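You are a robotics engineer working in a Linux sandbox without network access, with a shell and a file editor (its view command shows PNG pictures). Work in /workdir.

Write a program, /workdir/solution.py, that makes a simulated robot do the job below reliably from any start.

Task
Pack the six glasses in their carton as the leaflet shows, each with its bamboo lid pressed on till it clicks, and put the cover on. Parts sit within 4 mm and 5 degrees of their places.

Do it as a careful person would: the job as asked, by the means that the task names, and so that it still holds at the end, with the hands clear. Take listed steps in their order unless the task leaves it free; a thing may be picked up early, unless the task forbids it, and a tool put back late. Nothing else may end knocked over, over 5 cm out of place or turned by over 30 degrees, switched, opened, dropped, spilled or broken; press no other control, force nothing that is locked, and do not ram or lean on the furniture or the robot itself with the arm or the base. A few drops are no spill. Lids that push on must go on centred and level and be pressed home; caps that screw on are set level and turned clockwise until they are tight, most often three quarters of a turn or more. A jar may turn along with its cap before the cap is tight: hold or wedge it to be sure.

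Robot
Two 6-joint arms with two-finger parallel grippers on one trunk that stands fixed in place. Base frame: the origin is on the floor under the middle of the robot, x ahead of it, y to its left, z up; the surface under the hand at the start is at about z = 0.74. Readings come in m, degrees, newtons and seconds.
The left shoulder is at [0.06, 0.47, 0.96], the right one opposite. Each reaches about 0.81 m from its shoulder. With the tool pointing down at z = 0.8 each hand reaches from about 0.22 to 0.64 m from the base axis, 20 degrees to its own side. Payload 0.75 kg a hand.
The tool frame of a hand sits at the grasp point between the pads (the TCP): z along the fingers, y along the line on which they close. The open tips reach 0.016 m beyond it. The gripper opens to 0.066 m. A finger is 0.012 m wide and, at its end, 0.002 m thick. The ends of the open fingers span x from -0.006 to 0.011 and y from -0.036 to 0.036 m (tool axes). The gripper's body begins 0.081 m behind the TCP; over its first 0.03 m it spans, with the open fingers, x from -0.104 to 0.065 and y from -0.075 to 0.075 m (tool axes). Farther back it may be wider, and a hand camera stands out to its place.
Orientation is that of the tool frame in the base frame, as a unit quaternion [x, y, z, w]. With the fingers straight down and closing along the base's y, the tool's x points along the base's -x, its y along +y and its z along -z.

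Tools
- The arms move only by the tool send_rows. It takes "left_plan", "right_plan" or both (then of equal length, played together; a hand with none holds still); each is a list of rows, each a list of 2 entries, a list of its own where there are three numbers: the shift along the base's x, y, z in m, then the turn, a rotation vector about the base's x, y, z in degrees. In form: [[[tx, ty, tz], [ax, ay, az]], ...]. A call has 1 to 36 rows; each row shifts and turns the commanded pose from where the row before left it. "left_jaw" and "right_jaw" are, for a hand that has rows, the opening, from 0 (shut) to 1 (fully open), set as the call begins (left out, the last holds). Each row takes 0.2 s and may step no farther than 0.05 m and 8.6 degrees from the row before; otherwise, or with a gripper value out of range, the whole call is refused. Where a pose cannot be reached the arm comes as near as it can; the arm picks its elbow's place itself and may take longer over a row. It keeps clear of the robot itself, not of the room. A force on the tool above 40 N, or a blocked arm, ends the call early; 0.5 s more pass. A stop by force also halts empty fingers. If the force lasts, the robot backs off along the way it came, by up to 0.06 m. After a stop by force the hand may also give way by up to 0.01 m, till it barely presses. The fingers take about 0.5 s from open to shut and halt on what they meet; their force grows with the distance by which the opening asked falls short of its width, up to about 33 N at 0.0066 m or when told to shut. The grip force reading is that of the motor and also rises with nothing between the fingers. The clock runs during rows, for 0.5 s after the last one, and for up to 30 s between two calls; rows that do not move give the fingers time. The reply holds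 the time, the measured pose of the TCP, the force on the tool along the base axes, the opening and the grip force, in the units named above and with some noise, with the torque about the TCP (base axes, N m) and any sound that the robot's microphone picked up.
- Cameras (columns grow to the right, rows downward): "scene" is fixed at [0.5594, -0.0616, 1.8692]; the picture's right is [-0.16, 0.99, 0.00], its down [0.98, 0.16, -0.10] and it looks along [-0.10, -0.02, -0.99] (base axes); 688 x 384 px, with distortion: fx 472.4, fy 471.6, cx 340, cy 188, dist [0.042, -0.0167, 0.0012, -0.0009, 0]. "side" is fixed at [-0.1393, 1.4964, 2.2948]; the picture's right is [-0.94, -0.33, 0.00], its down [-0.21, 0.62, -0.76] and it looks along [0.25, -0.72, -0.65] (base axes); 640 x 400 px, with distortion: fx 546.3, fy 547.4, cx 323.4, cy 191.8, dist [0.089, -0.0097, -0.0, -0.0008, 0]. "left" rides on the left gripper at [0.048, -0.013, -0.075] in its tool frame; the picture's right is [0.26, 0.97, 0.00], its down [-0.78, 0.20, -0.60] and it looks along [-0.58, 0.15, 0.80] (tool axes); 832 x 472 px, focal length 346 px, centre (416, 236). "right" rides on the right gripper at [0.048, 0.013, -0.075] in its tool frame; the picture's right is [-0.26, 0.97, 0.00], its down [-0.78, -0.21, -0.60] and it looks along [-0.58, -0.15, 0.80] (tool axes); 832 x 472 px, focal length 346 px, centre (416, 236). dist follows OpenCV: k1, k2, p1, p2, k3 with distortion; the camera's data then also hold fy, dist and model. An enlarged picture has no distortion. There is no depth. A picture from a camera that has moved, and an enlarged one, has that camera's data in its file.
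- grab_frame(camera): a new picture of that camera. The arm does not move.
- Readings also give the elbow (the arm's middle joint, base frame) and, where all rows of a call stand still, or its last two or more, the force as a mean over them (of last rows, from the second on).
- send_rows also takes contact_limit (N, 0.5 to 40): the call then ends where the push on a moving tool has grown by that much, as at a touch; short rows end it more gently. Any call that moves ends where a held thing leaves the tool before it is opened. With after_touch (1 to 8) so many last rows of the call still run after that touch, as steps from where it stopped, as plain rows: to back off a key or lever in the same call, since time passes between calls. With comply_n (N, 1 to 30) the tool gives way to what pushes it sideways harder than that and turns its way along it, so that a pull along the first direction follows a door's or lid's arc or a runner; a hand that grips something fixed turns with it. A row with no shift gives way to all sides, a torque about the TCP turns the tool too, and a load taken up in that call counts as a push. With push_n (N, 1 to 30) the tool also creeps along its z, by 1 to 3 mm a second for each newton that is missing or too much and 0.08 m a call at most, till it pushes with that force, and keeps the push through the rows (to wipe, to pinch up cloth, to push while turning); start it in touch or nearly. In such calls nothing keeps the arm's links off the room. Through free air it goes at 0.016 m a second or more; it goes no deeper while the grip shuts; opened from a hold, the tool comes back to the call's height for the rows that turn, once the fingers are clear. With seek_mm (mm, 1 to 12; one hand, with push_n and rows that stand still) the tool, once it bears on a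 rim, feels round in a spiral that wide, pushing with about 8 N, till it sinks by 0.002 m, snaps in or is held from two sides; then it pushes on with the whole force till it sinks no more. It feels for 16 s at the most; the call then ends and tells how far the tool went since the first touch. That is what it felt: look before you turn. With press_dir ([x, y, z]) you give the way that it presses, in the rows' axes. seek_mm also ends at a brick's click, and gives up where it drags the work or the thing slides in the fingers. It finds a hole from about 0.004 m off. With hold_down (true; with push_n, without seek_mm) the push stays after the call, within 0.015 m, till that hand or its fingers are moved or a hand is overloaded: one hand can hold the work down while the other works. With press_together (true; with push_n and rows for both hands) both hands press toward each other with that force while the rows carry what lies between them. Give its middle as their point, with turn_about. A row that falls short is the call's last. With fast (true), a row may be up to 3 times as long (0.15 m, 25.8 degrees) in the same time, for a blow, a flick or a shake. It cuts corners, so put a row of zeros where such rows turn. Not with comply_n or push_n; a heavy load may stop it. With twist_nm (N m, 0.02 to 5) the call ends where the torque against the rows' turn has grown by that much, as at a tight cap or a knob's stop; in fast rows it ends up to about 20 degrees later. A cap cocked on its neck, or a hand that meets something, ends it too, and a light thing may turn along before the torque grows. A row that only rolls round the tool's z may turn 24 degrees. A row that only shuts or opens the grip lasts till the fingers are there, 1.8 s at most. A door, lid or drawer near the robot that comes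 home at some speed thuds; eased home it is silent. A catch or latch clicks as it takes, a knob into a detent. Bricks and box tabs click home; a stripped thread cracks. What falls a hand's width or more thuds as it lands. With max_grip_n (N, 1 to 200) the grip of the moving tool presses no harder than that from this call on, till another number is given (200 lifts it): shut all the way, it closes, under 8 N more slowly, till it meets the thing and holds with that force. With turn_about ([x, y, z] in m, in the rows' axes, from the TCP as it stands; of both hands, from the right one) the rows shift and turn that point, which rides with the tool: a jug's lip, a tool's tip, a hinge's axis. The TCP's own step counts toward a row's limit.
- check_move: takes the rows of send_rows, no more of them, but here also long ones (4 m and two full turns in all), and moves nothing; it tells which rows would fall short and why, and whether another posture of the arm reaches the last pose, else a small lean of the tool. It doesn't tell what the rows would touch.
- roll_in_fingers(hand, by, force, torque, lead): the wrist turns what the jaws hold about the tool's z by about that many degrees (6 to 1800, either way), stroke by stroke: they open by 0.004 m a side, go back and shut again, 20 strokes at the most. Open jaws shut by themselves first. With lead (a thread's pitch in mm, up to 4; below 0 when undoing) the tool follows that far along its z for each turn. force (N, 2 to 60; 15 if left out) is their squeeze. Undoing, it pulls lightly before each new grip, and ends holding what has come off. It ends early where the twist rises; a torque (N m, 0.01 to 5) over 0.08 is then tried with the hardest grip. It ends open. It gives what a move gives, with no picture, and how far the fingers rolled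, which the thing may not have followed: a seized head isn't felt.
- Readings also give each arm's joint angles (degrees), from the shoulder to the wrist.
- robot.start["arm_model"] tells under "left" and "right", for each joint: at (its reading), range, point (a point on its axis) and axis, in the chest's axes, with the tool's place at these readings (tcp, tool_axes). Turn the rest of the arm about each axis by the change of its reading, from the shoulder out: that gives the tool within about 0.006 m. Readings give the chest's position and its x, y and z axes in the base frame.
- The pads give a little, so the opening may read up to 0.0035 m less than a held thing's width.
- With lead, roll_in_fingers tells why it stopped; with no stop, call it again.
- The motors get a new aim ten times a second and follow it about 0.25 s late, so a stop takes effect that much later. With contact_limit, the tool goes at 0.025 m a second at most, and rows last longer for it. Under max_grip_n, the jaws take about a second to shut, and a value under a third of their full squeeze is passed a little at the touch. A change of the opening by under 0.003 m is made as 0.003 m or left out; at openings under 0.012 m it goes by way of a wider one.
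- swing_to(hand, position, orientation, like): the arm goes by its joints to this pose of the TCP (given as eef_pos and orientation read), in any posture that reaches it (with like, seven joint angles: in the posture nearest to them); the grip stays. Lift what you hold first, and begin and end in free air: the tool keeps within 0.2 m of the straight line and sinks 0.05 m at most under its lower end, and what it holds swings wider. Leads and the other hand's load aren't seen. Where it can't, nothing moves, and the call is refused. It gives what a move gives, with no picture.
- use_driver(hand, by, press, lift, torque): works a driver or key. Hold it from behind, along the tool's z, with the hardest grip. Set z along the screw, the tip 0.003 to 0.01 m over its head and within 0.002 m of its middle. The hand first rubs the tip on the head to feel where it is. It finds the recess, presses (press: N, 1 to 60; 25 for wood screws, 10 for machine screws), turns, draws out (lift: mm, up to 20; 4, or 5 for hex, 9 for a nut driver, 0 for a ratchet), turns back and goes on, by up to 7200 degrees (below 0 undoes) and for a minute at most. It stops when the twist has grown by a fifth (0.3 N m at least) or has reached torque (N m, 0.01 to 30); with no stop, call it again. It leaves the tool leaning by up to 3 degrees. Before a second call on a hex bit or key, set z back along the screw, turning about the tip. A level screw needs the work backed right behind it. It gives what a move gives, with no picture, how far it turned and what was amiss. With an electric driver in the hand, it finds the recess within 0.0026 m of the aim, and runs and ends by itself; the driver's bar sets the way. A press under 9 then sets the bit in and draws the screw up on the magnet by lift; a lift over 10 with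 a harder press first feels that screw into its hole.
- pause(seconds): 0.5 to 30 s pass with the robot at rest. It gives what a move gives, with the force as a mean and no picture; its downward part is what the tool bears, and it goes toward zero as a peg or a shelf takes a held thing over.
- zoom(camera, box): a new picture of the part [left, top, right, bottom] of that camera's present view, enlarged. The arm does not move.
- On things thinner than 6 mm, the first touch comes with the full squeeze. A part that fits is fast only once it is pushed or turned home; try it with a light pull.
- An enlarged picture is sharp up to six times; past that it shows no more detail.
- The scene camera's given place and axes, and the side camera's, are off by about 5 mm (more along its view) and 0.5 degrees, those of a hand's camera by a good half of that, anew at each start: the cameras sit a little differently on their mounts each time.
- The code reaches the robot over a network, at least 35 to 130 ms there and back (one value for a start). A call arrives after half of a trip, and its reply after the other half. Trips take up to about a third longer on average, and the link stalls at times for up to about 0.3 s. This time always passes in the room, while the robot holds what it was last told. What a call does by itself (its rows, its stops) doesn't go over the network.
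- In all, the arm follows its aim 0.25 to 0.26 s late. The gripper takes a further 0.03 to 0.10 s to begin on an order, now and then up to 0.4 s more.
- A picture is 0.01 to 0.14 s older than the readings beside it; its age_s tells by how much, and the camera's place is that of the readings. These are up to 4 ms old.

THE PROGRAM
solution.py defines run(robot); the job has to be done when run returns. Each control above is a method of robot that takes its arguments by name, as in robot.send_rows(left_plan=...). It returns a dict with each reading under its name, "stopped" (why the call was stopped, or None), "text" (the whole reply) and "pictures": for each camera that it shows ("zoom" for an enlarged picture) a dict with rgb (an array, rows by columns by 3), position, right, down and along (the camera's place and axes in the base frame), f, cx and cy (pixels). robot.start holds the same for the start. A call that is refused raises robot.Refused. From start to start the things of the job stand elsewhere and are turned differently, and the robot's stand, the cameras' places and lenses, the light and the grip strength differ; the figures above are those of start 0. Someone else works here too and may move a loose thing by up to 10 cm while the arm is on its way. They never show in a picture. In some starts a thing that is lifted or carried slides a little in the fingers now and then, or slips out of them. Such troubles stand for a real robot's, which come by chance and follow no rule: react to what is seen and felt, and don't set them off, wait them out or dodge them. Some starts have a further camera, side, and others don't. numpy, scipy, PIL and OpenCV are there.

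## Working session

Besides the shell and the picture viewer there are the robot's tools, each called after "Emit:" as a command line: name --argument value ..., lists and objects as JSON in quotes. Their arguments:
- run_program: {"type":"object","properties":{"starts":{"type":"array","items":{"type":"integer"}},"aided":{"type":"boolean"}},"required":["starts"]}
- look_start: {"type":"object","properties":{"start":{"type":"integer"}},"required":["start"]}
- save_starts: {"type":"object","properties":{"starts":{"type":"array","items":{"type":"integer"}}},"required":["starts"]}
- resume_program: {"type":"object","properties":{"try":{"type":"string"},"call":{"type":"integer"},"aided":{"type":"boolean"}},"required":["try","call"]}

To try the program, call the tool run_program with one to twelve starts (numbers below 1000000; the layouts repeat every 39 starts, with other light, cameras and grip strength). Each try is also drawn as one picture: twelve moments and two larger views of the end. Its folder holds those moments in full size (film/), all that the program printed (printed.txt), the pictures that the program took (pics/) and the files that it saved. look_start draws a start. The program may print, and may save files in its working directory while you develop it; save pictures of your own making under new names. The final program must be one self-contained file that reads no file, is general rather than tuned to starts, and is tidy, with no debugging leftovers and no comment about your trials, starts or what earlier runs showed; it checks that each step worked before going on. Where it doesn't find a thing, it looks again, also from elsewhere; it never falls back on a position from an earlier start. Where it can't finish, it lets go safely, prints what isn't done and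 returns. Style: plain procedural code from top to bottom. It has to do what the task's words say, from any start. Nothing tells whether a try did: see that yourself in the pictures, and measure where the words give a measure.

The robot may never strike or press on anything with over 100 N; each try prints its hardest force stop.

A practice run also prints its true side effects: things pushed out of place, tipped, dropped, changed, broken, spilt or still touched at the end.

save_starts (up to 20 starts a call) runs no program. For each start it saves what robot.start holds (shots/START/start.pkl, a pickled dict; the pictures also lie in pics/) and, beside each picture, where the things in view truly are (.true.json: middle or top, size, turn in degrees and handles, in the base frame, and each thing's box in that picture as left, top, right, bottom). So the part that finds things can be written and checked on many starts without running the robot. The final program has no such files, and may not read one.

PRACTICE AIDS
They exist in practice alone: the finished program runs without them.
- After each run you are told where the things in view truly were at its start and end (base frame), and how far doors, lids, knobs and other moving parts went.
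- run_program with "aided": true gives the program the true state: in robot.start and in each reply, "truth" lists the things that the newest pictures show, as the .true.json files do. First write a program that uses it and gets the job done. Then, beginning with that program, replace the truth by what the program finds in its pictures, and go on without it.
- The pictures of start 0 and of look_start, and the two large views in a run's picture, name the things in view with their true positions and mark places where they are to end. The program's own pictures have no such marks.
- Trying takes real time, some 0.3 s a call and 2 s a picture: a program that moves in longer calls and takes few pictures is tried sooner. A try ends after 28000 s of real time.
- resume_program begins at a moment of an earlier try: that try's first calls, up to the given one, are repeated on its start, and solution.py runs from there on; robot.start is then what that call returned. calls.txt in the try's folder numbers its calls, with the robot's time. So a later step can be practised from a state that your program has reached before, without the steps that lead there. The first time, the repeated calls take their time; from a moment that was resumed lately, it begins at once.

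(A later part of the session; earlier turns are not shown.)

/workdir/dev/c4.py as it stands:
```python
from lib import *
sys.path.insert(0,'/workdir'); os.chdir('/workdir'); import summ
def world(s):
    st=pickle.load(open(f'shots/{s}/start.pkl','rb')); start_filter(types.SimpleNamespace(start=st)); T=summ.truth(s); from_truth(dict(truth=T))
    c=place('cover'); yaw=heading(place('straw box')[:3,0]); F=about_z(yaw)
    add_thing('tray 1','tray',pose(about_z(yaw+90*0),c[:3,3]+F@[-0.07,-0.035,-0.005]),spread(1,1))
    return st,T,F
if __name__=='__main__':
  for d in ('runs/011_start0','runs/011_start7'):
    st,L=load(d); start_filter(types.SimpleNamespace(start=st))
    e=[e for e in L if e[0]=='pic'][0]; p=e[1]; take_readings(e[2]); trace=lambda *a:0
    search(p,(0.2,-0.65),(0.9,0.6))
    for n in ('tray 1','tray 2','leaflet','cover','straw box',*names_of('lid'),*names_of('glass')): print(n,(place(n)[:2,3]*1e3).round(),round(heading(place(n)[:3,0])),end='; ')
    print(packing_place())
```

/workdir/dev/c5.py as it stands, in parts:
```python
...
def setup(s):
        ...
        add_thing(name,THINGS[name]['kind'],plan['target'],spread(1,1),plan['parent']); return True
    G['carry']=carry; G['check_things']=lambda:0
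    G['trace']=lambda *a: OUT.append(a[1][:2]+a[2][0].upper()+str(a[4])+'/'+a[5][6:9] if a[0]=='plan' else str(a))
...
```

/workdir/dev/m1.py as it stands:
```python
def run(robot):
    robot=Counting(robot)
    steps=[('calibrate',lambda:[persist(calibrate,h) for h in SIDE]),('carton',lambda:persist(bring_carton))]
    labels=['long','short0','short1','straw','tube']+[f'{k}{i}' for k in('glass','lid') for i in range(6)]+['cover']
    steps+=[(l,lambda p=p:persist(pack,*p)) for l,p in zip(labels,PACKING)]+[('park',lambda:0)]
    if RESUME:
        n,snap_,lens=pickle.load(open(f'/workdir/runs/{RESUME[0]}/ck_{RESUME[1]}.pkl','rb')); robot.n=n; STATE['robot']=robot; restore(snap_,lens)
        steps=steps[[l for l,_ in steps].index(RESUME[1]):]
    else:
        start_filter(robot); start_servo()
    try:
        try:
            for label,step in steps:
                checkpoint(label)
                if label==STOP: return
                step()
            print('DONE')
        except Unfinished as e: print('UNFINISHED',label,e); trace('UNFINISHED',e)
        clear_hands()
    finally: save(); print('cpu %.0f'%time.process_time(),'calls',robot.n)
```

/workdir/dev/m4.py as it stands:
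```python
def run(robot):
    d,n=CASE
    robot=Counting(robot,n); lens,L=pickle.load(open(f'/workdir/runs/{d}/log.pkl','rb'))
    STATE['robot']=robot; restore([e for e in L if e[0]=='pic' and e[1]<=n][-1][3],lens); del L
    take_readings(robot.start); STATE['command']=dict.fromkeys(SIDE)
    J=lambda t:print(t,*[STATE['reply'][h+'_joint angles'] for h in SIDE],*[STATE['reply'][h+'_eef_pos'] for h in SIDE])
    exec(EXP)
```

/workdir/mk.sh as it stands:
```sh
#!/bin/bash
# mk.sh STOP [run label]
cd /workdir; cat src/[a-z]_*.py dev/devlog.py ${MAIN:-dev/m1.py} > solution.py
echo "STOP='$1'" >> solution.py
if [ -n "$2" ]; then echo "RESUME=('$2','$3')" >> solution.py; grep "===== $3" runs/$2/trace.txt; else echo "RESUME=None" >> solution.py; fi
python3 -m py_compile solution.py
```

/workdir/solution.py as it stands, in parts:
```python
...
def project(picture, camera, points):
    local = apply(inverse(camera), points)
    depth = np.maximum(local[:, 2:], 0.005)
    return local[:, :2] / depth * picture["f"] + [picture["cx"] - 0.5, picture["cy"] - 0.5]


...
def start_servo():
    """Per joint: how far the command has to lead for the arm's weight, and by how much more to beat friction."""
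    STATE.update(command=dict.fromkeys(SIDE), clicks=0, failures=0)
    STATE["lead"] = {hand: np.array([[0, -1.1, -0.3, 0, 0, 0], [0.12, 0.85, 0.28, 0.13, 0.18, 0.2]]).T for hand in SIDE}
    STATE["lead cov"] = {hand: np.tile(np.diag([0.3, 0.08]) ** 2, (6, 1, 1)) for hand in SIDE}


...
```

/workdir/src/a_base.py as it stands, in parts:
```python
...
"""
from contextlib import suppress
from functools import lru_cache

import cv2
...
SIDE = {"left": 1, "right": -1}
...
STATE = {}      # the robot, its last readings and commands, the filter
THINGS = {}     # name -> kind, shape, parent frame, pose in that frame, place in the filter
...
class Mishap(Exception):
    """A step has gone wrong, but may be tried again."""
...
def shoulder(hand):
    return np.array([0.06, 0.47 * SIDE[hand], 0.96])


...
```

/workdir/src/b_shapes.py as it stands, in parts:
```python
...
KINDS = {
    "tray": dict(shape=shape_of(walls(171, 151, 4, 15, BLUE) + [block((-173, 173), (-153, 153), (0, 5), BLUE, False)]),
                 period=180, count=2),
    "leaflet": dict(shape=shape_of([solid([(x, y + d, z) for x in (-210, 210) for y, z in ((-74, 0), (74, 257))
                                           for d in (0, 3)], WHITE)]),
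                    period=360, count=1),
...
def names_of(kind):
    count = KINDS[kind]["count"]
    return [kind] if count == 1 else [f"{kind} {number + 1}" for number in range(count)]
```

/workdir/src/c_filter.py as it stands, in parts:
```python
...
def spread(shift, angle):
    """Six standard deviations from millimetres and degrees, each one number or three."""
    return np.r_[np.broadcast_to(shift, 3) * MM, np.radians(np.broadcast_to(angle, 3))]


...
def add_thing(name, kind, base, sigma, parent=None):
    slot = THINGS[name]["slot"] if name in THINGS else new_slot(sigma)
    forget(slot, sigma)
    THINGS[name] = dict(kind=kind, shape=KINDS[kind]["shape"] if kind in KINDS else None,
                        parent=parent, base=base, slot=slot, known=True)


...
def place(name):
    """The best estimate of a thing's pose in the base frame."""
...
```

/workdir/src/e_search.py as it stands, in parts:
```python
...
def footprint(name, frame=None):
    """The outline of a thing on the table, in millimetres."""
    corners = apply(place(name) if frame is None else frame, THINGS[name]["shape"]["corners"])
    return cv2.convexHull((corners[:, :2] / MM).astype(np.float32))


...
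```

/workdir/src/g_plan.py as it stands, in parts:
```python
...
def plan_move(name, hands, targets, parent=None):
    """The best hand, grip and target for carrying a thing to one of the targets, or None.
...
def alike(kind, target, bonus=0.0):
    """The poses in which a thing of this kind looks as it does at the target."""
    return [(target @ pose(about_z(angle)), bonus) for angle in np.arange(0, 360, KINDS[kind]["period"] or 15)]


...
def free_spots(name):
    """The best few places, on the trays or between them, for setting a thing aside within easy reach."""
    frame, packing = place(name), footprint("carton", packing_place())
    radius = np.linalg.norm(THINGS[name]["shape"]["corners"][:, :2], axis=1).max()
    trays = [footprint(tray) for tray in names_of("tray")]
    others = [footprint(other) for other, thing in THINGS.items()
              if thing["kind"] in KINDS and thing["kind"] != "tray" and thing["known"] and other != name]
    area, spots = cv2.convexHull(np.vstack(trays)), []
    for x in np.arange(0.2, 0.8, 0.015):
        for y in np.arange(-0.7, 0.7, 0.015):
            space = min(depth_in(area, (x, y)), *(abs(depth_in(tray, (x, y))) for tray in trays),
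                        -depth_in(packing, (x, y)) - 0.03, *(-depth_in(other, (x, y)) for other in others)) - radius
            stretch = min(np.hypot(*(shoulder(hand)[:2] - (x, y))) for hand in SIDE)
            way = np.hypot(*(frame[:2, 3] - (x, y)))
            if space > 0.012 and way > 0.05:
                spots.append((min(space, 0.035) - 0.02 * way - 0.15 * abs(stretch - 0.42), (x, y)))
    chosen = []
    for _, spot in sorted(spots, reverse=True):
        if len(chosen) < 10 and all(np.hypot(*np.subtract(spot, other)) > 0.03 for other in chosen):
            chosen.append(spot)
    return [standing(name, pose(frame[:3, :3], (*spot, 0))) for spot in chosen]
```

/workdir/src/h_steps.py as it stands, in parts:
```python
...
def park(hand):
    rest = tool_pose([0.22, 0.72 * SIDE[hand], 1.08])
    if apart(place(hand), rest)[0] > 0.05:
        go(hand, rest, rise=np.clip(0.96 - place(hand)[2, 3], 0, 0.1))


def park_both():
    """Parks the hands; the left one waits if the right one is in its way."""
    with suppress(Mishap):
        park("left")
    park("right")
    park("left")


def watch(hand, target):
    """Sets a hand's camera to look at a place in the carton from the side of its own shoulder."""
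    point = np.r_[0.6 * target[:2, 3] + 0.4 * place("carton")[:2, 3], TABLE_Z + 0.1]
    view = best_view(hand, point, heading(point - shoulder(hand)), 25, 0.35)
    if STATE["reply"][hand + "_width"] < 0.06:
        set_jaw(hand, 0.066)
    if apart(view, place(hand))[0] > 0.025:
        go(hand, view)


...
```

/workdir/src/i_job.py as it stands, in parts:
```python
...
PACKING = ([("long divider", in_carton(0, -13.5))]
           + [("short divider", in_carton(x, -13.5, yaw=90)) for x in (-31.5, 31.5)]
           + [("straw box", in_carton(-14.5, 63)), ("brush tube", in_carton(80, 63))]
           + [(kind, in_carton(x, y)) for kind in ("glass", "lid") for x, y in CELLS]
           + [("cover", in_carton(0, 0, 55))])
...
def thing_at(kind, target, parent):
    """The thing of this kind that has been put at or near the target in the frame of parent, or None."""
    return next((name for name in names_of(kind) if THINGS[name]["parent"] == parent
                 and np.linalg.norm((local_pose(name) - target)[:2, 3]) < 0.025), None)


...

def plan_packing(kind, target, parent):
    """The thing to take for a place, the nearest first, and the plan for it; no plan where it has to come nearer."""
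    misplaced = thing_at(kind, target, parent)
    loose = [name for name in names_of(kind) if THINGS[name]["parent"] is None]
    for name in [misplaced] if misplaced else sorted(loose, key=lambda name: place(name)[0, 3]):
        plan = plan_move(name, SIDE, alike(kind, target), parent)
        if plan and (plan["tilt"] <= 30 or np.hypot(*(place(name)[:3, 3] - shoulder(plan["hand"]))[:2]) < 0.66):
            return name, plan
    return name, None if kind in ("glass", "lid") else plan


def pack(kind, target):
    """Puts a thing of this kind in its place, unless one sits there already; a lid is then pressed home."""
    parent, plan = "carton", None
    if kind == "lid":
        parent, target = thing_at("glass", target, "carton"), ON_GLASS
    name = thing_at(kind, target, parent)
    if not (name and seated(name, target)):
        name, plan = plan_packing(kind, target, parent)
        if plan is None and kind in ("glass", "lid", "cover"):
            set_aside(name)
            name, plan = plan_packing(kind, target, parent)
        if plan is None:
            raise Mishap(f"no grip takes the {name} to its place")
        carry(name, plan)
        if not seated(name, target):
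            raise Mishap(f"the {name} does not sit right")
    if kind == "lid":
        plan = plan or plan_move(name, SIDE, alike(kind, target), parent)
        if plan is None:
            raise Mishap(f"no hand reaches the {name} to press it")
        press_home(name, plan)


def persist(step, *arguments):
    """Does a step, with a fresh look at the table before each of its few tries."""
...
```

Emit:
resume_program --try "021_start40" --call 839

```text
start 40: the program ran to its end; ended at 1116 s after 1 calls; force stops 1, the hardest at 47 N; side effects: six lid is still touched; picture: runs/026_start40/film.png
truly, at the start (base frame, m): six-cell carton middle [0.415, -0.065, 0.779], turned 27.0 degrees; small can glass middle [0.483, 0.32, 0.801], turned 90.0 degrees; small can glass middle [0.483, 0.225, 0.801], turned 130.0 degrees; small can glass middle [0.479, 0.108, 0.801], turned -98.0 degrees; small can glass middle [0.569, 0.32, 0.801], turned -150.0 degrees; small can glass middle [0.569, 0.225, 0.801], turned -110.0 degrees; small can glass middle [0.569, 0.13, 0.801], turned -70.0 degrees; long divider middle [0.385, -0.335, 0.785], turned -90.0 degrees; short divider middle [0.347, -0.335, 0.785], turned -90.0 degrees; short divider middle [0.309, -0.335, 0.785], turned -90.0 degrees; straw box middle [0.51, -0.482, 0.795], turned 0.0 degrees; brush tube middle [0.35, -0.475, 0.801], turned 90.0 degrees; carton cover middle [0.51, -0.33, 0.796], turned -90.0 degrees; small bamboo lid middle [0.397, 0.32, 0.753], turned 90.0 degrees; small bamboo lid middle [0.397, 0.225, 0.753], turned 145.0 degrees; small bamboo lid middle [0.402, 0.11, 0.753], turned 11.0 degrees
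truly, at the end (base frame, m): six-cell carton middle [0.359, -0.037, 0.779], turned -180.0 degrees; small can glass middle [0.359, -0.056, 0.8], turned 135.0 degrees; small can glass middle [0.359, 0.007, 0.8], turned 10.0 degrees; small can glass middle [0.421, -0.055, 0.8], turned -142.0 degrees; small can glass middle [0.422, 0.007, 0.8], turned 145.0 degrees; small can glass middle [0.297, -0.056, 0.8], turned -169.0 degrees; small can glass middle [0.296, 0.008, 0.8], turned -84.0 degrees; long divider middle [0.359, -0.024, 0.784], turned 0.0 degrees; short divider middle [0.328, -0.024, 0.784], turned 91.0 degrees; short divider middle [0.391, -0.024, 0.784], turned 90.0 degrees; straw box middle [0.372, -0.1, 0.794], turned -180.0 degrees; brush tube middle [0.278, -0.1, 0.8], turned -85.0 degrees; carton cover middle [0.51, -0.33, 0.796], turned -90.0 degrees; small bamboo lid middle [0.397, 0.32, 0.753], turned 90.0 degrees; small bamboo lid middle [0.397, 0.225, 0.753], turned 145.0 degrees; small bamboo lid middle [0.402, 0.11, 0.753], turned 11.0 degrees
start [60.9, 51.2, 0.0, 43.0, -1.1, 74.0, 15.9] [54.7, 38.0, 0.0, 11.6, -0.5, 113.9, 6.3] [0.3601, -0.0623, 0.8837] [0.3599, -0.0488, 1.1622]
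anchored [60.9, 51.2, 0.0, 43.0, -1.1, 74.0, 15.9] [54.7, 32.3, 0.0, 24.5, -0.6, 107.4, 6.4] [0.3601, -0.0623, 0.8837] [0.3596, -0.0494, 1.1537]
the left hand has no free way
fail [60.9, 51.2, 0.0, 43.0, -1.1, 74.0, 15.9] [54.7, 32.3, 0.0, 24.5, -0.6, 107.4, 6.4] [0.3601, -0.0623, 0.8837] [0.3596, -0.0494, 1.1537]
the left hand has no free way
fail [60.9, 51.2, 0.0, 43.0, -1.1, 74.0, 15.9] [54.7, 32.3, 0.0, 24.5, -0.6, 107.4, 6.4] [0.3601, -0.0623, 0.8837] [0.3596, -0.0494, 1.1537]
the left hand has no free way
fail [60.9, 51.2, 0.0, 43.0, -1.1, 74.0, 15.9] [54.7, 32.3, 0.0, 24.5, -0.6, 107.4, 6.4] [0.3601, -0.0623, 0.8837] [0.3596, -0.0494, 1.1537]
```

```bash
cd /workdir; python3 - <<'E'
s=open('src/h_steps.py').read()
a=s.index('def park_both():'); b=s.index('def watch(')
s=s[:a]+'''def park_both():
    """Parks the hands; the left one waits if the right one is in its way."""
    with suppress(Mishap):
        park("left")
    park("right")
    park("left")


'''+s[b:]
open('src/h_steps.py','w').write(s)
s=open('src/a_base.py').read()
s=s.replace('from functools import lru_cache\n','from contextlib import suppress\nfrom functools import lru_cache\n')
open('src/a_base.py','w').write(s)
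E
MAIN=dev/m4.py ./mk.sh none; cat >> solution.py <<'E'
CASE=('021_start40',839)
EXP='''start_servo();J('start')
for k in range(3):
    try: park_both(); J('parked'); break
    except Mishap as m: print(m); J('fail')
'''
E
cd dev; (python3 c5.py $(seq 0 2 38) > /tmp/c5a.txt 2>&1 &  python3 c5.py $(seq 1 2 38) > /tmp/c5b.txt 2>&1; wait) ; cat /tmp/c5a.txt /tmp/c5b.txt | sort -n | cut -c1-330
```

```text
                      ~~~~~~~^^^^^^^^^
            ~~~~~~~^^^^^^^^^^^^^^^^^^^^^^^^^
           ^^^^^^^^^^^^^^^^^^^^^^
         ^^^^^^^^^^^^^^^^^^^^^^^^^^^^^^^^^^^^^^^^^^^^^^^^^^^^^^^^^^^^^^^^^^
         orientation=Rotation.from_matrix(tool[:3, :3]).as_quat().tolist())
    anchor(hand)
    call("swing_to", hand=hand, position=tool[:3, 3].tolist(), like=np.insert(joints_for(hand, tool), 2, 0).tolist(),
    except STATE["robot"].Refused as refusal:
    for p in PACKING: persist(pack,*p)
    go(hand, rest, rise=np.clip(0.96 - place(hand)[2, 3], 0, 0.1))
    move(hand, poses)
    park("left")
    park_both()
    play(hand, commands + [commands[-1]] * 2 + [path[-1] + weight])
    reply = getattr(STATE["robot"], control)(**arguments)
    ~~^^^^^^^^^^^^^^^^^^^^^^^^^^^^^^^^^^^^^^^^^^^^^^^^^^^^^^^^^^^^
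    ~~~~^^^^^^^^
    ~~~~^^^^^^^^^^^^^
    ~~~~^^^^^^^^^^^^^^^^^^^^^^^^^^^^^^^^^^^^^^^^^^^^^^^^^^^^^^^^^^^
    ~~~~^^^^^^^^^^^^^^^^^^^^^^^^^^^^^^^^^^^^^^^^^^^^^^^^^^^^^^^^^^^^^^^^^^^^^^^^^^^^^^^^^^^^^^^^^^^^^^^^^^^^^^^^^^^^^
    ~~~~~~^^^^^^
    ~~~~~~~~~^^
  File "/workdir/dev/c5.py", line 29, in <module>
  File "/workdir/src/f_motion.py", line 33, in anchor
  File "/workdir/src/f_motion.py", line 41, in play
  File "/workdir/src/f_motion.py", line 6, in call
  File "/workdir/src/f_motion.py", line 7, in call
  File "/workdir/src/f_motion.py", line 90, in move
  File "/workdir/src/h_steps.py", line 36, in go
  File "/workdir/src/h_steps.py", line 42, in park
  File "/workdir/src/h_steps.py", line 48, in park_both
  File "/workdir/src/i_job.py", line 104, in persist
0  [ 0.35 -0.08] 5s caR0/6.5 | loR0/1.8 shR0/1.7 shR10/1.7 stR0/1.8 brR0/1.8 glL30/0.7 glL30/0.7 glL10/1.1 glL20/0.4 glL30/0.7 glL50/-0. glL50/-0. glL10/1.3 liR10/0.6 liL20/0.5 liL10/0.7 liL20/0.5 liL10/0.6 liL0/0.7 coR0/1.8
AttributeError: 'types.SimpleNamespace' object has no attribute 'Refused'
AttributeError: 'types.SimpleNamespace' object has no attribute 'swing_to'
During handling of the above exception, another exception occurred:
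Traceback (most recent call last):
Traceback (most recent call last):
1  [ 0.36 -0.05] 4s caR0/8.3 | loR0/1.7 shR10/1.7 shR10/1.8 stR0/1.8 brR0/1.8 glL30/0.7 glL30/0.7 glL0/1.3 glL10/0.7 glL20/0.7 glL20/1.2 liL20/0.5 liL10/0.6 liL0/0.7 liL10/0.7 liL10/0.7 liL0/0.8 coR0/1.8
2  [0.32 0.01] 6s liL0/1.6 caR10/11. | loR10/1.7 shR10/1.7 shR10/1.7 stR0/1.7 brR0/1.8 glL10/1.1 glL30/0.6 glL0/1.3 glL0/1.3 glL20/0.7 glL30/0.5 liL10/0.7 liL10/0.7 liL10/0.7 liL0/0.8 liL0/0.8 liL0/0.8 coR10/1.7
3  [0.35 0.01] 4s caL10/8.8 | loR20/1.5 shR10/1.7 shR10/1.7 stR0/1.7 brR0/1.8 glL10/1.1 glL30/0.6 glL0/1.3 glL0/1.3 glL20/0.7 glL20/0.9 liL10/0.7 liL0/0.7 liL10/0.7 liL0/0.7 liL0/0.8 liL0/0.8 coR20/1.6
4  [0.35 0.01] 4s caR0/7.3 | loR20/1.6 shR10/1.7 shR10/1.7 stR0/1.7 brR0/1.8 glL10/1.1 glL30/0.6 glL0/1.3 glL10/1.2 glL20/0.7 glL20/0.8 liL10/0.7 liL0/0.7 liL10/0.7 liL0/0.8 liL0/0.8 liL0/0.8 coR20/1.6
5  [ 0.41 -0.08] 5s liL20/1.1 caR10/9.1 | loR0/1.7 shR10/1.7 shR10/1.8 stR0/1.7 brR0/1.8 glL40/0.4 glL30/0.6 glL20/0.9 glL30/0.1 glL30/0.6 glL50/-0. glL50/-0. glL10/1.2 liR20/0.3 liL30/0.3 liL20/0.5 liL20/0.4 liL20/0.5 liL10/0.7 coR0/1.8
7  [0.35 0.01] 4s caR0/6.8 | loR20/1.6 shR10/1.7 shR10/1.7 stR0/1.7 brR0/1.8 glL10/1.1 glL30/0.6 glL0/1.3 glL0/1.3 glL20/0.7 glL20/1.2 liL10/0.7 liL0/0.7 liL10/0.7 liL0/0.7 liL0/0.8 liL0/0.8 coR20/1.6
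9  [ 0.36 -0.  ] 6s liL10/1.4 caR20/7.7 | loR10/1.6 shR10/1.7 shR10/1.7 stR0/1.7 brR0/1.8 glL20/0.9 glL30/0.7 glL0/1.3 glL10/1.2 glL30/0.2 glL40/0.2 glL40/0.7 glL10/1.3 liL10/0.7 liL0/0.7 liL0/0.7 liL0/0.7 liL0/0.8 liL0/0.8 coR10/1.7
11  [0.4  0.01] 4s caL0/6.9 | loR20/1.1 shR20/1.4 shR10/1.7 stR0/1.7 brR0/1.8 glL20/0.9 glL30/0.7 glL0/1.3 glL10/0.7 glL20/0.7 glL50/-0. glL50/-0. glL10/1.3 liL20/0.5 liL10/0.7 liL0/0.7 liL10/0.7 liL0/0.8 liL0/0.8 coR30/1.4
13  [ 0.31 -0.01] 6s liL0/1.6 caR20/9.0 | loR0/1.7 shR10/1.7 shR10/1.8 stR0/1.8 brR0/1.8 glL10/1.1 glL30/0.6 glL0/1.3 glL10/1.2 glL20/0.7 glL40/0.1 glL40/0.5 glL10/1.3 liL10/0.7 liL10/0.7 liL10/0.7 liL0/0.8 liL0/0.8 liL0/0.8 coR0/1.8
15  [ 0.4  -0.06] 4s caR10/9.0 | loR0/1.7 shR10/1.7 shR10/1.7 stR0/1.7 brR0/1.8 glL40/0.6 glL30/0.6 glL10/1.1 glL20/0.3 glL20/0.7 glL50/-0. glL50/-0. glL10/1.3 liL30/0.3 liL20/0.5 liL10/0.7 liL20/0.5 liL20/0.5 liL0/0.7 coR0/1.7
17  [ 0.35 -0.01] 4s liL0/1.5 caR0/7.4 | loR10/1.7 shR10/1.7 shR10/1.7 stR0/1.7 brR0/1.8 glL20/0.9 glL30/0.7 glL0/1.3 glL0/1.2 glL20/0.7 glL30/0.6 liL10/0.6 liL10/0.7 liL10/0.7 liL0/0.7 liL0/0.7 liL0/0.8 coR10/1.7
19  [ 0.35 -0.07] 4s caR0/6.9 | loR0/1.7 shR10/1.7 shR10/1.8 stR0/1.8 brR0/1.8 glL30/0.7 glL30/0.7 glL10/1.1 glL10/0.6 glL20/0.7 glL50/-0. glL50/-0. glL10/1.3 liR10/0.4 liL20/0.5 liL10/0.7 liL10/0.7 liL10/0.7 liL0/0.8 coR0/1.8
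21  [0.35 0.01] 4s caL10/8.3 | loR20/1.6 shR10/1.7 shR10/1.7 stR0/1.7 brR0/1.8 glL10/1.1 glL30/0.6 glL0/1.3 glL0/1.3 glL20/0.7 glL30/0.5 liL10/0.7 liL0/0.7 liL0/0.8 liL0/0.7 liL0/0.8 liL0/0.8 coR20/1.6
23  [0.41 0.01] 4s caR30/5.4 caR0/4.7 | loR20/1.1 shR20/1.4 shR10/1.7 stR0/1.7 brR0/1.8 glL20/0.9 glL30/0.7 glL0/1.3 glL10/0.7 glL20/0.7 glL20/1.2 liL20/0.5 liL10/0.7 liL0/0.7 liL10/0.7 liL0/0.7 liL0/0.8 coR30/1.4
25  [ 0.35 -0.03] 6s liL10/1.3 caR0/8.2 | loR0/1.7 shR10/1.7 shR10/1.8 stR0/1.8 brR0/1.8 glL20/0.9 glL30/0.7 glL0/1.2 glL10/0.7 glR40/0.5 glL50/-0. glL50/0.0 glL20/0.7 glR40/0.2 glR40/0.6 glR0/1.3 liL20/0.5 liL10/0.7 liL0/0.7 liL10/0.7 liL0/0.7 liL0/0.8 coR0/1.8
27  [ 0.45 -0.  ] 3s caR10/6.5 | loR30/0.8 shR30/1.0 shR20/1.6 stR10/1.6 brR0/1.8 glL30/0.6 glL30/0.7 glL10/1.1 glL30/0.0 glL30/0.7 glL20/1.2 liL30/0.3 liL20/0.5 liL10/0.7 liL20/0.5 liL10/0.7 liL0/0.8 coR30/1.2
29  [ 0.4  -0.04] 4s caR0/9.3 | loR10/1.7 shR10/1.7 shR10/1.7 stR0/1.7 brR0/1.8 glL30/0.6 glL30/0.7 glL10/1.1 glL20/0.3 glL20/0.7 glL50/-0. glL50/-0. glL10/1.3 liL30/0.3 liL20/0.5 liL10/0.7 liL10/0.6 liL10/0.7 liL0/0.8 coR10/1.7
31  [0.32 0.01] 5s liL0/1.6 caL30/9.2 | loR10/1.7 shR10/1.7 shR10/1.7 stR0/1.7 brR0/1.8 glL10/1.1 glL30/0.6 glL0/1.3 glL0/1.3 glL20/0.7 glL10/1.3 liL10/0.7 liL10/0.7 liL10/0.7 liL0/0.8 liL0/0.8 liL0/0.8 coR10/1.7
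33  [0.4  0.01] 3s caR0/5.7 | loR20/1.2 shR20/1.5 shR10/1.7 stR0/1.7 brR0/1.8 glL20/0.9 glL30/0.7 glL0/1.3 glL10/0.6 glL20/0.7 glL10/1.3 liL20/0.5 liL10/0.7 liL0/0.7 liL10/0.7 liL0/0.8 liL0/0.8 coR30/1.4
35  [0.4  0.01] 4s caR10/7.9 | loR20/1.0 shR20/1.5 shR10/1.7 stR0/1.5 brR0/1.8 glL20/0.9 glL30/0.6 glL0/1.3 glL10/0.7 glL20/0.7 glL40/-0. glL40/0.1 glL10/1.3 liL20/0.5 liL10/0.7 liL0/0.7 liL10/0.7 liL0/0.8 liL0/0.8 coR30/1.4
37  [0.4  0.01] 4s caR0/7.2 | loR20/1.1 shR20/1.4 shR10/1.7 stR0/1.7 brR0/1.8 glL20/0.9 glL30/0.7 glL0/1.3 glL10/0.6 glL20/0.7 glL10/1.3 liL20/0.5 liL10/0.7 liL0/0.7 liL10/0.7 liL0/0.8 liL0/0.8 coR30/1.4
```

Emit:
resume_program --try "021_start40" --call 839

```text
start 40: the program ran to its end; ended at 1132 s after 5 calls; force stops 0; side effects: none; picture: runs/027_start40/film.png
truly, at the start (base frame, m): six-cell carton middle [0.415, -0.065, 0.779], turned 27.0 degrees; small can glass middle [0.483, 0.32, 0.801], turned 90.0 degrees; small can glass middle [0.483, 0.225, 0.801], turned 130.0 degrees; small can glass middle [0.479, 0.108, 0.801], turned -98.0 degrees; small can glass middle [0.569, 0.32, 0.801], turned -150.0 degrees; small can glass middle [0.569, 0.225, 0.801], turned -110.0 degrees; small can glass middle [0.569, 0.13, 0.801], turned -70.0 degrees; long divider middle [0.385, -0.335, 0.785], turned -90.0 degrees; short divider middle [0.347, -0.335, 0.785], turned -90.0 degrees; short divider middle [0.309, -0.335, 0.785], turned -90.0 degrees; straw box middle [0.51, -0.482, 0.795], turned 0.0 degrees; brush tube middle [0.35, -0.475, 0.801], turned 90.0 degrees; carton cover middle [0.51, -0.33, 0.796], turned -90.0 degrees; small bamboo lid middle [0.397, 0.32, 0.753], turned 90.0 degrees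; small bamboo lid middle [0.397, 0.225, 0.753], turned 145.0 degrees; small bamboo lid middle [0.402, 0.11, 0.753], turned 11.0 degrees
truly, at the end (base frame, m): six-cell carton middle [0.359, -0.037, 0.779], turned -180.0 degrees; small can glass middle [0.359, -0.056, 0.8], turned 135.0 degrees; small can glass middle [0.359, 0.007, 0.8], turned 10.0 degrees; small can glass middle [0.421, -0.055, 0.8], turned -142.0 degrees; small can glass middle [0.422, 0.007, 0.8], turned 145.0 degrees; small can glass middle [0.297, -0.056, 0.8], turned -169.0 degrees; small can glass middle [0.296, 0.008, 0.8], turned -84.0 degrees; long divider middle [0.359, -0.024, 0.784], turned 0.0 degrees; short divider middle [0.328, -0.024, 0.784], turned 91.0 degrees; short divider middle [0.391, -0.024, 0.784], turned 90.0 degrees; straw box middle [0.372, -0.1, 0.794], turned -180.0 degrees; brush tube middle [0.278, -0.1, 0.8], turned -85.0 degrees; carton cover middle [0.51, -0.33, 0.796], turned -90.0 degrees; small bamboo lid middle [0.397, 0.32, 0.753], turned 90.0 degrees; small bamboo lid middle [0.397, 0.225, 0.753], turned 145.0 degrees; small bamboo lid middle [0.402, 0.11, 0.753], turned 11.0 degrees
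start [60.9, 51.2, 0.0, 43.0, -1.1, 74.0, 15.9] [54.7, 38.0, 0.0, 11.6, -0.5, 113.9, 6.3] [0.3601, -0.0623, 0.8837] [0.3599, -0.0488, 1.1622]
parked [-57.6, -13.4, 0.0, 100.3, 1.7, 90.8, -58.3] [-58.0, -13.0, 0.0, 99.5, 1.2, 92.3, -59.9] [0.2237, 0.7168, 1.0823] [0.2195, -0.7174, 1.0843]
```

```bash
cd /workdir/dev; sed -i "s/G\['carry'\]=carry;/G['carry']=carry; G['park_both']=lambda:0;/" c5.py; (python3 c5.py $(seq 6 4 38) > /tmp/c5a.txt 2>&1 &  python3 c5.py $(seq 8 4 38) > /tmp/c5b.txt 2>&1; wait) ; cat /tmp/c5a.txt /tmp/c5b.txt | sort -n | cut -c1-420
```

```text
6  [ 0.45 -0.07] 4s caR0/4.7 caR0/7.1 | loR10/1.6 shR20/1.6 shR10/1.7 stR10/1.7 brR0/1.8 glL40/0.1 glL40/0.6 glL20/0.9 glL30/0.0 glL40/0.4 glL30/0.7 glL40/0.2 ('MISHAP', Mishap('the glass 6 cannot be moved')) glL40/0.3 ('MISHAP', Mishap('the glass 6 cannot be moved')) glL40/0.5 ('MISHAP', Mishap('the glass 6 cannot be moved')) glL40/0.9 ('MISHAP', Mishap('the glass 6 cannot be moved')) glL40/0.7 ('MISHAP', Mishap('th
8  [0.4  0.01] 3s caR0/6.2 | loR20/1.1 shR20/1.5 shR10/1.7 stR0/1.7 brR0/1.8 glL20/0.9 glL30/0.6 glL0/1.3 glL10/0.7 glL20/0.7 glL10/1.3 liL20/0.5 liL10/0.7 liL0/0.7 liL10/0.7 liL0/0.7 liL0/0.8 coR30/1.4
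10  [ 0.4  -0.05] 3s caR0/7.3 | loR10/1.7 shR10/1.7 shR10/1.7 stR0/1.7 brR0/1.8 glL30/0.6 glL30/0.7 glL10/1.1 glL20/0.4 glL30/0.7 glL20/1.2 liL30/0.3 liL20/0.5 liL10/0.7 liL20/0.5 liL10/0.7 liL0/0.7 coR10/1.7
12  [ 0.36 -0.02] 3s caR0/6.8 | loR10/1.7 shR10/1.7 shR10/1.7 stR0/1.7 brR0/1.8 glL20/0.9 glL30/0.7 glL0/1.3 glL20/1.1 glL20/0.7 glL30/0.5 liL20/0.5 liL10/0.7 liL0/0.7 liL10/0.7 liL0/0.7 liL0/0.8 coR10/1.7
14  [0.4  0.01] 4s caR40/6.2 caR0/4.7 | loR20/1.2 shR20/1.5 shR10/1.7 stR0/1.7 brR0/1.8 glL20/0.9 glL30/0.7 glL0/1.3 glL10/0.7 glL20/0.7 glL40/0.1 glL40/0.6 glL10/1.3 liL20/0.5 liL10/0.7 liL0/0.7 liL10/0.7 liL0/0.8 liL0/0.8 coR30/1.4
16  [ 0.35 -0.02] 4s caR20/8.8 | loR10/1.7 shR10/1.7 shR10/1.7 stR0/1.8 brR0/1.8 glL20/0.9 glL30/0.7 glL0/1.3 glL0/1.3 glL20/0.7 glL40/0.1 glL40/0.3 glL10/1.3 liL10/0.6 liL10/0.7 liL0/0.7 liL0/0.7 liL0/0.7 liL0/0.8 coR10/1.7
18  [0.32 0.01] 5s liL10/1.4 caL10/8.8 | loR10/1.7 shR10/1.7 shR10/1.7 stR0/1.7 brR0/1.8 glL10/1.1 glL30/0.6 glL0/1.3 glL0/1.3 glL20/0.7 glL10/1.3 liL10/0.7 liL10/0.7 liL10/0.6 liL0/0.8 liL0/0.8 liL0/0.8 coR10/1.7
20  [ 0.36 -0.04] 4s caR0/6.8 | loR0/1.7 shR10/1.7 shR10/1.8 stR0/1.8 brR0/1.8 glL20/0.9 glL30/0.7 glL0/1.3 glL10/0.7 glL20/0.7 glL40/0.2 glL40/0.7 glL10/1.3 liL20/0.5 liL10/0.7 liL0/0.7 liL10/0.7 liL10/0.7 liL0/0.8 coR0/1.8
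22  [ 0.33 -0.07] 5s liL10/1.3 caR0/9.6 | loR0/1.8 shR10/1.7 shR0/1.7 stR0/1.8 brR0/1.8 glL30/0.7 glL30/0.7 glL0/1.3 glL30/0.5 glL20/0.7 glL10/1.3 liL20/0.5 liL20/0.5 liL10/0.7 liL10/0.7 liL10/0.7 liL0/0.8 coR0/1.8
24  [ 0.35 -0.06] 4s caR0/8.7 | loR0/1.7 shR10/1.7 shR10/1.8 stR0/1.8 brR0/1.8 glL30/0.7 glL30/0.7 glL0/1.2 glL10/0.7 glL20/0.7 glL30/1.0 liL20/0.5 liL20/0.5 liL0/0.7 liL10/0.7 liL10/0.7 liL0/0.8 coR0/1.8
26  [ 0.41 -0.03] 3s caR10/8.3 | loR10/1.6 shR10/1.7 shR10/1.7 stR0/1.7 brR0/1.8 glL30/0.6 glL30/0.7 glL10/1.1 glL20/0.3 glL20/0.7 glL10/1.3 liL30/0.3 liL20/0.5 liL10/0.7 liL10/0.6 liL10/0.7 liL0/0.8 coR10/1.7
28  [0.36 0.01] 4s glL10/1.8 caR20/6.6 | loR20/1.5 shR10/1.7 shR10/1.7 stR0/1.7 brR0/1.8 glL10/1.1 glL30/0.6 glL0/1.3 glL0/1.3 glL20/0.7 glL30/0.5 liL10/0.7 liL0/0.7 liL10/0.7 liL0/0.7 liL0/0.8 liL0/0.8 coR20/1.6
30  [ 0.36 -0.  ] 4s caR0/5.1 | loR10/1.6 shR10/1.7 shR10/1.7 stR0/1.7 brR0/1.8 glL20/0.9 glL30/0.7 glL0/1.3 glL0/1.3 glL20/0.7 glL40/0.2 glL40/0.7 glL10/1.3 liL10/0.7 liL10/0.7 liL0/0.7 liL0/0.7 liL0/0.8 liL0/0.8 coR10/1.7
32  [ 0.35 -0.01] 4s caR20/8.6 | loR10/1.7 shR10/1.7 shR10/1.7 stR0/1.7 brR0/1.8 glL20/0.9 glL30/0.7 glL0/1.3 glL0/1.3 glL20/0.7 glL50/-0. glL50/-0. glL10/1.3 liL10/0.7 liL10/0.7 liL0/0.7 liL0/0.7 liL0/0.8 liL0/0.8 coR10/1.7
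34  [0.4 0. ] 5s liL0/1.5 caR10/7.5 | loR20/1.3 shR20/1.6 shR10/1.7 stR0/1.7 brR0/1.8 glL20/0.9 glL30/0.7 glL0/1.3 glL10/0.7 glL20/0.7 glL40/-0. glL40/-0. glL10/1.3 liL20/0.5 liL10/0.7 liL0/0.7 liL10/0.7 liL0/0.7 liL0/0.8 coR20/1.6
36  [0.35 0.01] 3s caR0/7.5 | loR20/1.6 shR10/1.7 shR10/1.7 stR0/1.7 brR0/1.8 glL10/1.1 glL30/0.6 glL0/1.3 glL0/1.3 glL20/0.7 glL30/0.5 liL10/0.7 liL0/0.7 liL10/0.7 liL0/0.7 liL0/0.8 liL0/0.8 coR20/1.6
38  [ 0.35 -0.03] 4s liL10/1.1 caR0/7.8 | loR0/1.7 shR10/1.7 shR10/1.8 stR0/1.8 brR0/1.8 glL20/0.9 glL30/0.7 glL0/1.3 glL10/0.7 glL20/0.7 glL30/0.3 liL20/0.5 liL10/0.7 liL0/0.7 liL10/0.7 liL0/0.7 liL0/0.8 coR0/1.8
```

```bash
cd /workdir; python3 - <<'E'
s=open('src/g_plan.py').read()
s=s.replace('area, spots = cv2.convexHull(np.vstack(trays)), []','area, spots = cv2.convexHull(np.vstack(trays + others + [footprint(name)])), []')
s=s.replace('"""The best few places, on the trays or between them, for setting a thing aside within easy reach."""','"""The best few places for setting a thing aside within easy reach. Between the things there is table for sure."""')
open('src/g_plan.py','w').write(s)
E
cd dev; cat > c6.py <<'E'
from c5 import *
import lib
G=lib.__dict__
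G['press_home']=lambda *a:True
def carry(name,plan): add_thing(name,THINGS[name]['kind'],plan['target'],spread(1,1),plan['parent']); print('   ->',name,place(name)[:2,3])
G['carry']=carry; G['check_things']=lambda:0; G['park_both']=lambda:0
_f=free_spots
def fs(name):
    r=_f(name); print('spots',name,place(name)[:2,3],[tuple(s[:2,3].round(2).tolist()) for s in r]); return r
G['free_spots']=fs
setup(int(sys.argv[1])); start_servo()
print({n:place(n)[:2,3].round(2).tolist() for n,t in THINGS.items() if t['kind'] in KINDS})
persist(bring_carton)
for p in PACKING[:11]: persist(pack,*p)
E
python3 c6.py 6 2>&1 | cut -c1-600 | head -50
```

```text
{'tray 1': [0.54, -0.44], 'tray 2': [0.52, 0.19], 'leaflet': [0.82, -0.16], 'carton': [0.58, -0.12], 'cover': [0.61, -0.4], 'long divider': [0.49, -0.41], 'short divider 1': [0.45, -0.41], 'short divider 2': [0.41, -0.41], 'straw box': [0.62, -0.56], 'brush tube': [0.46, -0.55], 'glass 1': [0.59, 0.29], 'glass 2': [0.58, 0.2], 'glass 3': [0.57, 0.1], 'glass 4': [0.67, 0.28], 'glass 5': [0.66, 0.19], 'glass 6': [0.65, 0.1], 'lid 1': [0.5, 0.3], 'lid 2': [0.49, 0.21], 'lid 3': [0.48, 0.11], 'lid 4': [0.4, 0.1], 'lid 5': [0.4, 0.19], 'lid 6': [0.4, 0.29]}
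plan carton right tilt 0 score 4.77 yaw -88 to 1
   -> carton [ 0.518 -0.093]
plan carton right tilt 0 score 7.14 yaw -89 to 1
   -> carton [ 0.452 -0.068]
plan long divider right tilt 10 score 1.66 yaw -269 to 1
   -> long divider [ 0.452 -0.054]
plan short divider 2 right tilt 20 score 1.63 yaw -89 to -269
   -> short divider 2 [ 0.483 -0.054]
plan short divider 1 right tilt 10 score 1.76 yaw -89 to -269
   -> short divider 1 [ 0.42  -0.055]
plan straw box right tilt 10 score 1.73 yaw 1 to 1
   -> straw box [ 0.468 -0.131]
plan brush tube right tilt 0 score 1.84 yaw -89 to -179
   -> brush tube [ 0.373 -0.132]
plan glass 3 left tilt 40 score 0.14 yaw 0 to -44
   -> glass 3 [ 0.515 -0.085]
plan glass 2 left tilt 40 score 0.65 yaw 20 to -44
   -> glass 2 [ 0.452 -0.086]
plan glass 1 left tilt 20 score 0.93 yaw -35 to -59
   -> glass 1 [ 0.451 -0.023]
plan glass 5 left tilt 30 score 0.09 yaw -25 to -29
   -> glass 5 [ 0.514 -0.022]
plan glass 6 left tilt 40 score 0.48 yaw -30 to -44
plan glass 4 left tilt 30 score 0.72 yaw -20 to -44
   -> glass 4 [ 0.389 -0.087]
plan glass 6 left tilt 40 score 0.20 yaw -30 to -29
spots glass 6 [0.654 0.096] [(0.46, -0.35), (0.46, -0.38), (0.46, -0.41), (0.47, -0.52), (0.46, -0.44), (0.47, -0.49), (0.41, -0.23), (0.44, -0.47), (0.44, -0.53), (0.44, -0.5)]
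MISHAP the glass 6 cannot be moved
plan glass 6 left tilt 40 score 0.37 yaw -15 to -29
spots glass 6 [0.654 0.096] [(0.46, -0.35), (0.46, -0.38), (0.46, -0.41), (0.47, -0.52), (0.46, -0.44), (0.47, -0.49), (0.41, -0.23), (0.44, -0.47), (0.44, -0.53), (0.44, -0.5)]
MISHAP the glass 6 cannot be moved
plan glass 6 left tilt 40 score 0.56 yaw -30 to -44
spots glass 6 [0.654 0.096] [(0.46, -0.35), (0.46, -0.38), (0.46, -0.41), (0.47, -0.52), (0.46, -0.44), (0.47, -0.49), (0.41, -0.23), (0.44, -0.47), (0.44, -0.53), (0.44, -0.5)]
MISHAP the glass 6 cannot be moved
plan glass 6 left tilt 40 score 0.90 yaw -45 to -44
spots glass 6 [0.654 0.096] [(0.46, -0.35), (0.46, -0.38), (0.46, -0.41), (0.47, -0.52), (0.46, -0.44), (0.47, -0.49), (0.41, -0.23), (0.44, -0.47), (0.44, -0.53), (0.44, -0.5)]
MISHAP the glass 6 cannot be moved
plan glass 6 left tilt 40 score 0.76 yaw -60 to -44
spots glass 6 [0.654 0.096] [(0.46, -0.35), (0.46, -0.38), (0.46, -0.41), (0.47, -0.52), (0.46, -0.44), (0.47, -0.49), (0.41, -0.23), (0.44, -0.47), (0.44, -0.53), (0.44, -0.5)]
MISHAP the glass 6 cannot be moved
plan glass 6 left tilt 40 score 1.39 yaw -45 to -44
spots glass 6 [0.654 0.096] [(0.46, -0.35), (0.46, -0.38), (0.46, -0.41), (0.47, -0.52), (0.46, -0.44), (0.47, -0.49), (0.41, -0.23), (0.44, -0.47), (0.44, -0.53), (0.44, -0.5)]
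MISHAP the glass 6 cannot be moved
Traceback (most recent call last):
  File "/workdir/dev/c6.py", line 14, in <module>
    for p in PACKING[:11]: persist(pack,*p)
                           ~~~~~~~^^^^^^^^^
  File "/workdir/src/i_job.py", line 110, in persist
    raise Unfinished(trouble)
```

```bash
cd /workdir; python3 - <<'E'
def sub(f,a,b,n=1):
    s=open(f).read(); assert s.count(a)==n,(f,a,s.count(a)); open(f,'w').write(s.replace(a,b))
sub('src/g_plan.py','''            stretch = min(np.hypot(*(shoulder(hand)[:2] - (x, y))) for hand in SIDE)
''','''            stretch = np.hypot(*(shoulder("left" if frame[1, 3] > 0 else "right")[:2] - (x, y)))
''')
s=open('src/i_job.py').read()
a=s.index('def plan_packing('); b=s.index('def pack(')
s=s[:a]+'''def handy(name, plan):
    """Whether there is a plan, and it does not take a far thing with a slanting grip."""
    return plan and (plan["tilt"] <= 30 or np.hypot(*(place(name)[:3, 3] - shoulder(plan["hand"]))[:2]) < 0.66)


def plan_packing(kind, target, parent):
    """The thing to take for a place, the nearest handy one first, and the plan for it or None."""
    misplaced = thing_at(kind, target, parent)
    loose = [name for name in names_of(kind) if THINGS[name]["parent"] is None]
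    if not (misplaced or loose):
        raise Mishap(f"no {kind} is left to take")
    for name in [misplaced] if misplaced else sorted(loose, key=lambda name: place(name)[0, 3]):
        plan = plan_move(name, SIDE, alike(kind, target), parent)
        if handy(name, plan):
            break
    return name, plan


'''+s[b:]
s=s.replace('''        if plan is None and kind in ("glass", "lid", "cover"):
''','''        if kind in ("glass", "lid", "cover") and not (handy(name, plan) or plan and STATE["failures"] > 1):
''')
open('src/i_job.py','w').write(s)
E
cd dev; (python3 c5.py $(seq 0 2 38) > /tmp/c5a.txt 2>&1 &  python3 c5.py $(seq 1 2 38) > /tmp/c5b.txt 2>&1; wait) ; cat /tmp/c5a.txt /tmp/c5b.txt | sort -n | sed 's/| .*brR0...../|/; s/ li[LR].* co/ co/' | cut -c1-250
```

```text
0  [ 0.35 -0.08] 4s caR0/6.5 |glL30/0.7 glL30/0.7 glL10/1.1 glL20/0.4 glL30/0.7 glL50/-0. glL50/-0. glL10/1.3 coR0/1.8
1  [ 0.36 -0.05] 4s caR0/8.3 |glL30/0.7 glL30/0.7 glL0/1.3 glL10/0.7 glL20/0.7 glL20/1.2 coR0/1.8
2  [0.32 0.01] 5s coR10/1.7
3  [0.35 0.01] 3s caL10/8.8 |glL10/1.1 glL30/0.6 glL0/1.3 glL0/1.3 glL20/0.7 glL20/0.9 coR20/1.6
4  [0.35 0.01] 3s caR0/7.3 |glL10/1.1 glL30/0.6 glL0/1.3 glL10/1.2 glL20/0.7 glL20/0.8 coR20/1.6
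5  [ 0.41 -0.08] 4s coR0/1.8
6  [ 0.45 -0.07] 4s caR0/4.7 caR0/7.1 |glL40/0.1 glL40/0.6 glL20/0.9 glL30/0.0 glL40/0.4 glL30/0.7 glL40/0.2 glL40/0.6 glL10/1.2 coR10/1.7
7  [0.35 0.01] 3s caR0/6.8 |glL10/1.1 glL30/0.6 glL0/1.3 glL0/1.3 glL20/0.7 glL20/1.2 coR20/1.6
8  [0.4  0.01] 3s caR0/6.2 |glL20/0.9 glL30/0.6 glL0/1.3 glL10/0.7 glL20/0.7 glL10/1.3 coR30/1.4
9  [ 0.36 -0.  ] 5s coR10/1.7
10  [ 0.4  -0.05] 3s caR0/7.3 |glL30/0.6 glL30/0.7 glL10/1.1 glL20/0.4 glL30/0.7 glL20/1.2 coR10/1.7
11  [0.4  0.01] 4s caL0/6.9 |glL20/0.9 glL30/0.7 glL0/1.3 glL10/0.7 glL20/0.7 glL50/-0. glL50/-0. glL10/1.3 coR30/1.4
12  [ 0.36 -0.02] 3s caR0/6.8 |glL20/0.9 glL30/0.7 glL0/1.3 glL20/1.1 glL20/0.7 glL30/0.5 coR10/1.7
13  [ 0.31 -0.01] 5s coR0/1.8
14  [0.4  0.01] 4s caR40/6.2 caR0/4.7 |glL20/0.9 glL30/0.7 glL0/1.3 glL10/0.7 glL20/0.7 glL40/0.1 glL40/0.6 glL10/1.3 coR30/1.4
15  [ 0.4  -0.06] 4s caR10/9.0 |glL40/0.6 glL30/0.6 glL10/1.1 glL20/0.3 glL20/0.7 glL50/-0. glL50/-0. glL10/1.3 coR0/1.7
16  [ 0.35 -0.02] 4s caR20/8.8 |glL20/0.9 glL30/0.7 glL0/1.3 glL0/1.3 glL20/0.7 glL40/0.1 glL40/0.3 glL10/1.3 coR10/1.7
17  [ 0.35 -0.01] 4s coR10/1.7
18  [0.32 0.01] 4s coR10/1.7
19  [ 0.35 -0.07] 4s caR0/6.9 |glL30/0.7 glL30/0.7 glL10/1.1 glL10/0.6 glL20/0.7 glL50/-0. glL50/-0. glL10/1.3 coR0/1.8
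20  [ 0.36 -0.04] 4s caR0/6.8 |glL20/0.9 glL30/0.7 glL0/1.3 glL10/0.7 glL20/0.7 glL40/0.2 glL40/0.7 glL10/1.3 coR0/1.8
21  [0.35 0.01] 4s caL10/8.3 |glL10/1.1 glL30/0.6 glL0/1.3 glL0/1.3 glL20/0.7 glL30/0.5 coR20/1.6
22  [ 0.33 -0.07] 5s coR0/1.8
23  [0.41 0.01] 4s caR30/5.4 caR0/4.7 |glL20/0.9 glL30/0.7 glL0/1.3 glL10/0.7 glL20/0.7 glL20/1.2 coR30/1.4
24  [ 0.35 -0.06] 4s caR0/8.7 |glL30/0.7 glL30/0.7 glL0/1.2 glL10/0.7 glL20/0.7 glL30/1.0 coR0/1.8
25  [ 0.35 -0.03] 6s coR0/1.8
26  [ 0.41 -0.03] 3s caR10/8.3 |glL30/0.6 glL30/0.7 glL10/1.1 glL20/0.3 glL20/0.7 glL10/1.3 coR10/1.7
27  [ 0.45 -0.  ] 3s caR10/6.5 |glL30/0.6 glL30/0.7 glL10/1.1 glL30/0.0 glL30/0.7 glL20/1.2 coR30/1.2
28  [0.36 0.01] 4s glL10/1.8 caR20/6.6 |glL10/1.1 glL30/0.6 glL0/1.3 glL0/1.3 glL20/0.7 glL30/0.5 coR20/1.6
29  [ 0.4  -0.04] 4s caR0/9.3 |glL30/0.6 glL30/0.7 glL10/1.1 glL20/0.3 glL20/0.7 glL50/-0. glL50/-0. glL10/1.3 coR10/1.7
30  [ 0.36 -0.  ] 4s caR0/5.1 |glL20/0.9 glL30/0.7 glL0/1.3 glL0/1.3 glL20/0.7 glL40/0.2 glL40/0.7 glL10/1.3 coR10/1.7
31  [0.32 0.01] 5s coR10/1.7
32  [ 0.35 -0.01] 4s caR20/8.6 |glL20/0.9 glL30/0.7 glL0/1.3 glL0/1.3 glL20/0.7 glL50/-0. glL50/-0. glL10/1.3 coR10/1.7
33  [0.4  0.01] 3s caR0/5.7 |glL20/0.9 glL30/0.7 glL0/1.3 glL10/0.6 glL20/0.7 glL10/1.3 coR30/1.4
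34  [0.4 0. ] 5s coR20/1.6
35  [0.4  0.01] 4s caR10/7.9 |glL20/0.9 glL30/0.6 glL0/1.3 glL10/0.7 glL20/0.7 glL40/-0. glL40/0.1 glL10/1.3 coR30/1.4
36  [0.35 0.01] 4s caR0/7.5 |glL10/1.1 glL30/0.6 glL0/1.3 glL0/1.3 glL20/0.7 glL30/0.5 coR20/1.6
37  [0.4  0.01] 3s caR0/7.2 |glL20/0.9 glL30/0.7 glL0/1.3 glL10/0.6 glL20/0.7 glL10/1.3 coR30/1.4
38  [ 0.35 -0.03] 4s coR0/1.8
```

```bash
cd /workdir; MAIN=dev/m4.py ./mk.sh none; cat >> solution.py <<'E'
CASE=('021_start39',1076)
EXP='''start_servo();park_both()
def T():
    P=place('carton')[:3,3]; c=project(STATE['lens']['scene'],place('scene camera'),[P+[0,0,.1]])[0]
    r=robot.zoom(camera='scene',box=[int(c[0]-62),int(c[1]-45),int(c[0]+62),int(c[1]+45)])
    for t in r['truth']:
        if 'lid' in t['name'] or 'glass' in t['name']: print(t['name'],t['centre'],t['tilt'],t['foot_top_z'],{k:v for k,v in t.items() if k not in('name','centre','tilt','foot_top_z','size','yaw','box')})
T()
for n in names_of('lid'): print(n,place(n)[:3,3].round(3),THINGS[n]['parent'])
'''
E
```

```text
(no output)
```

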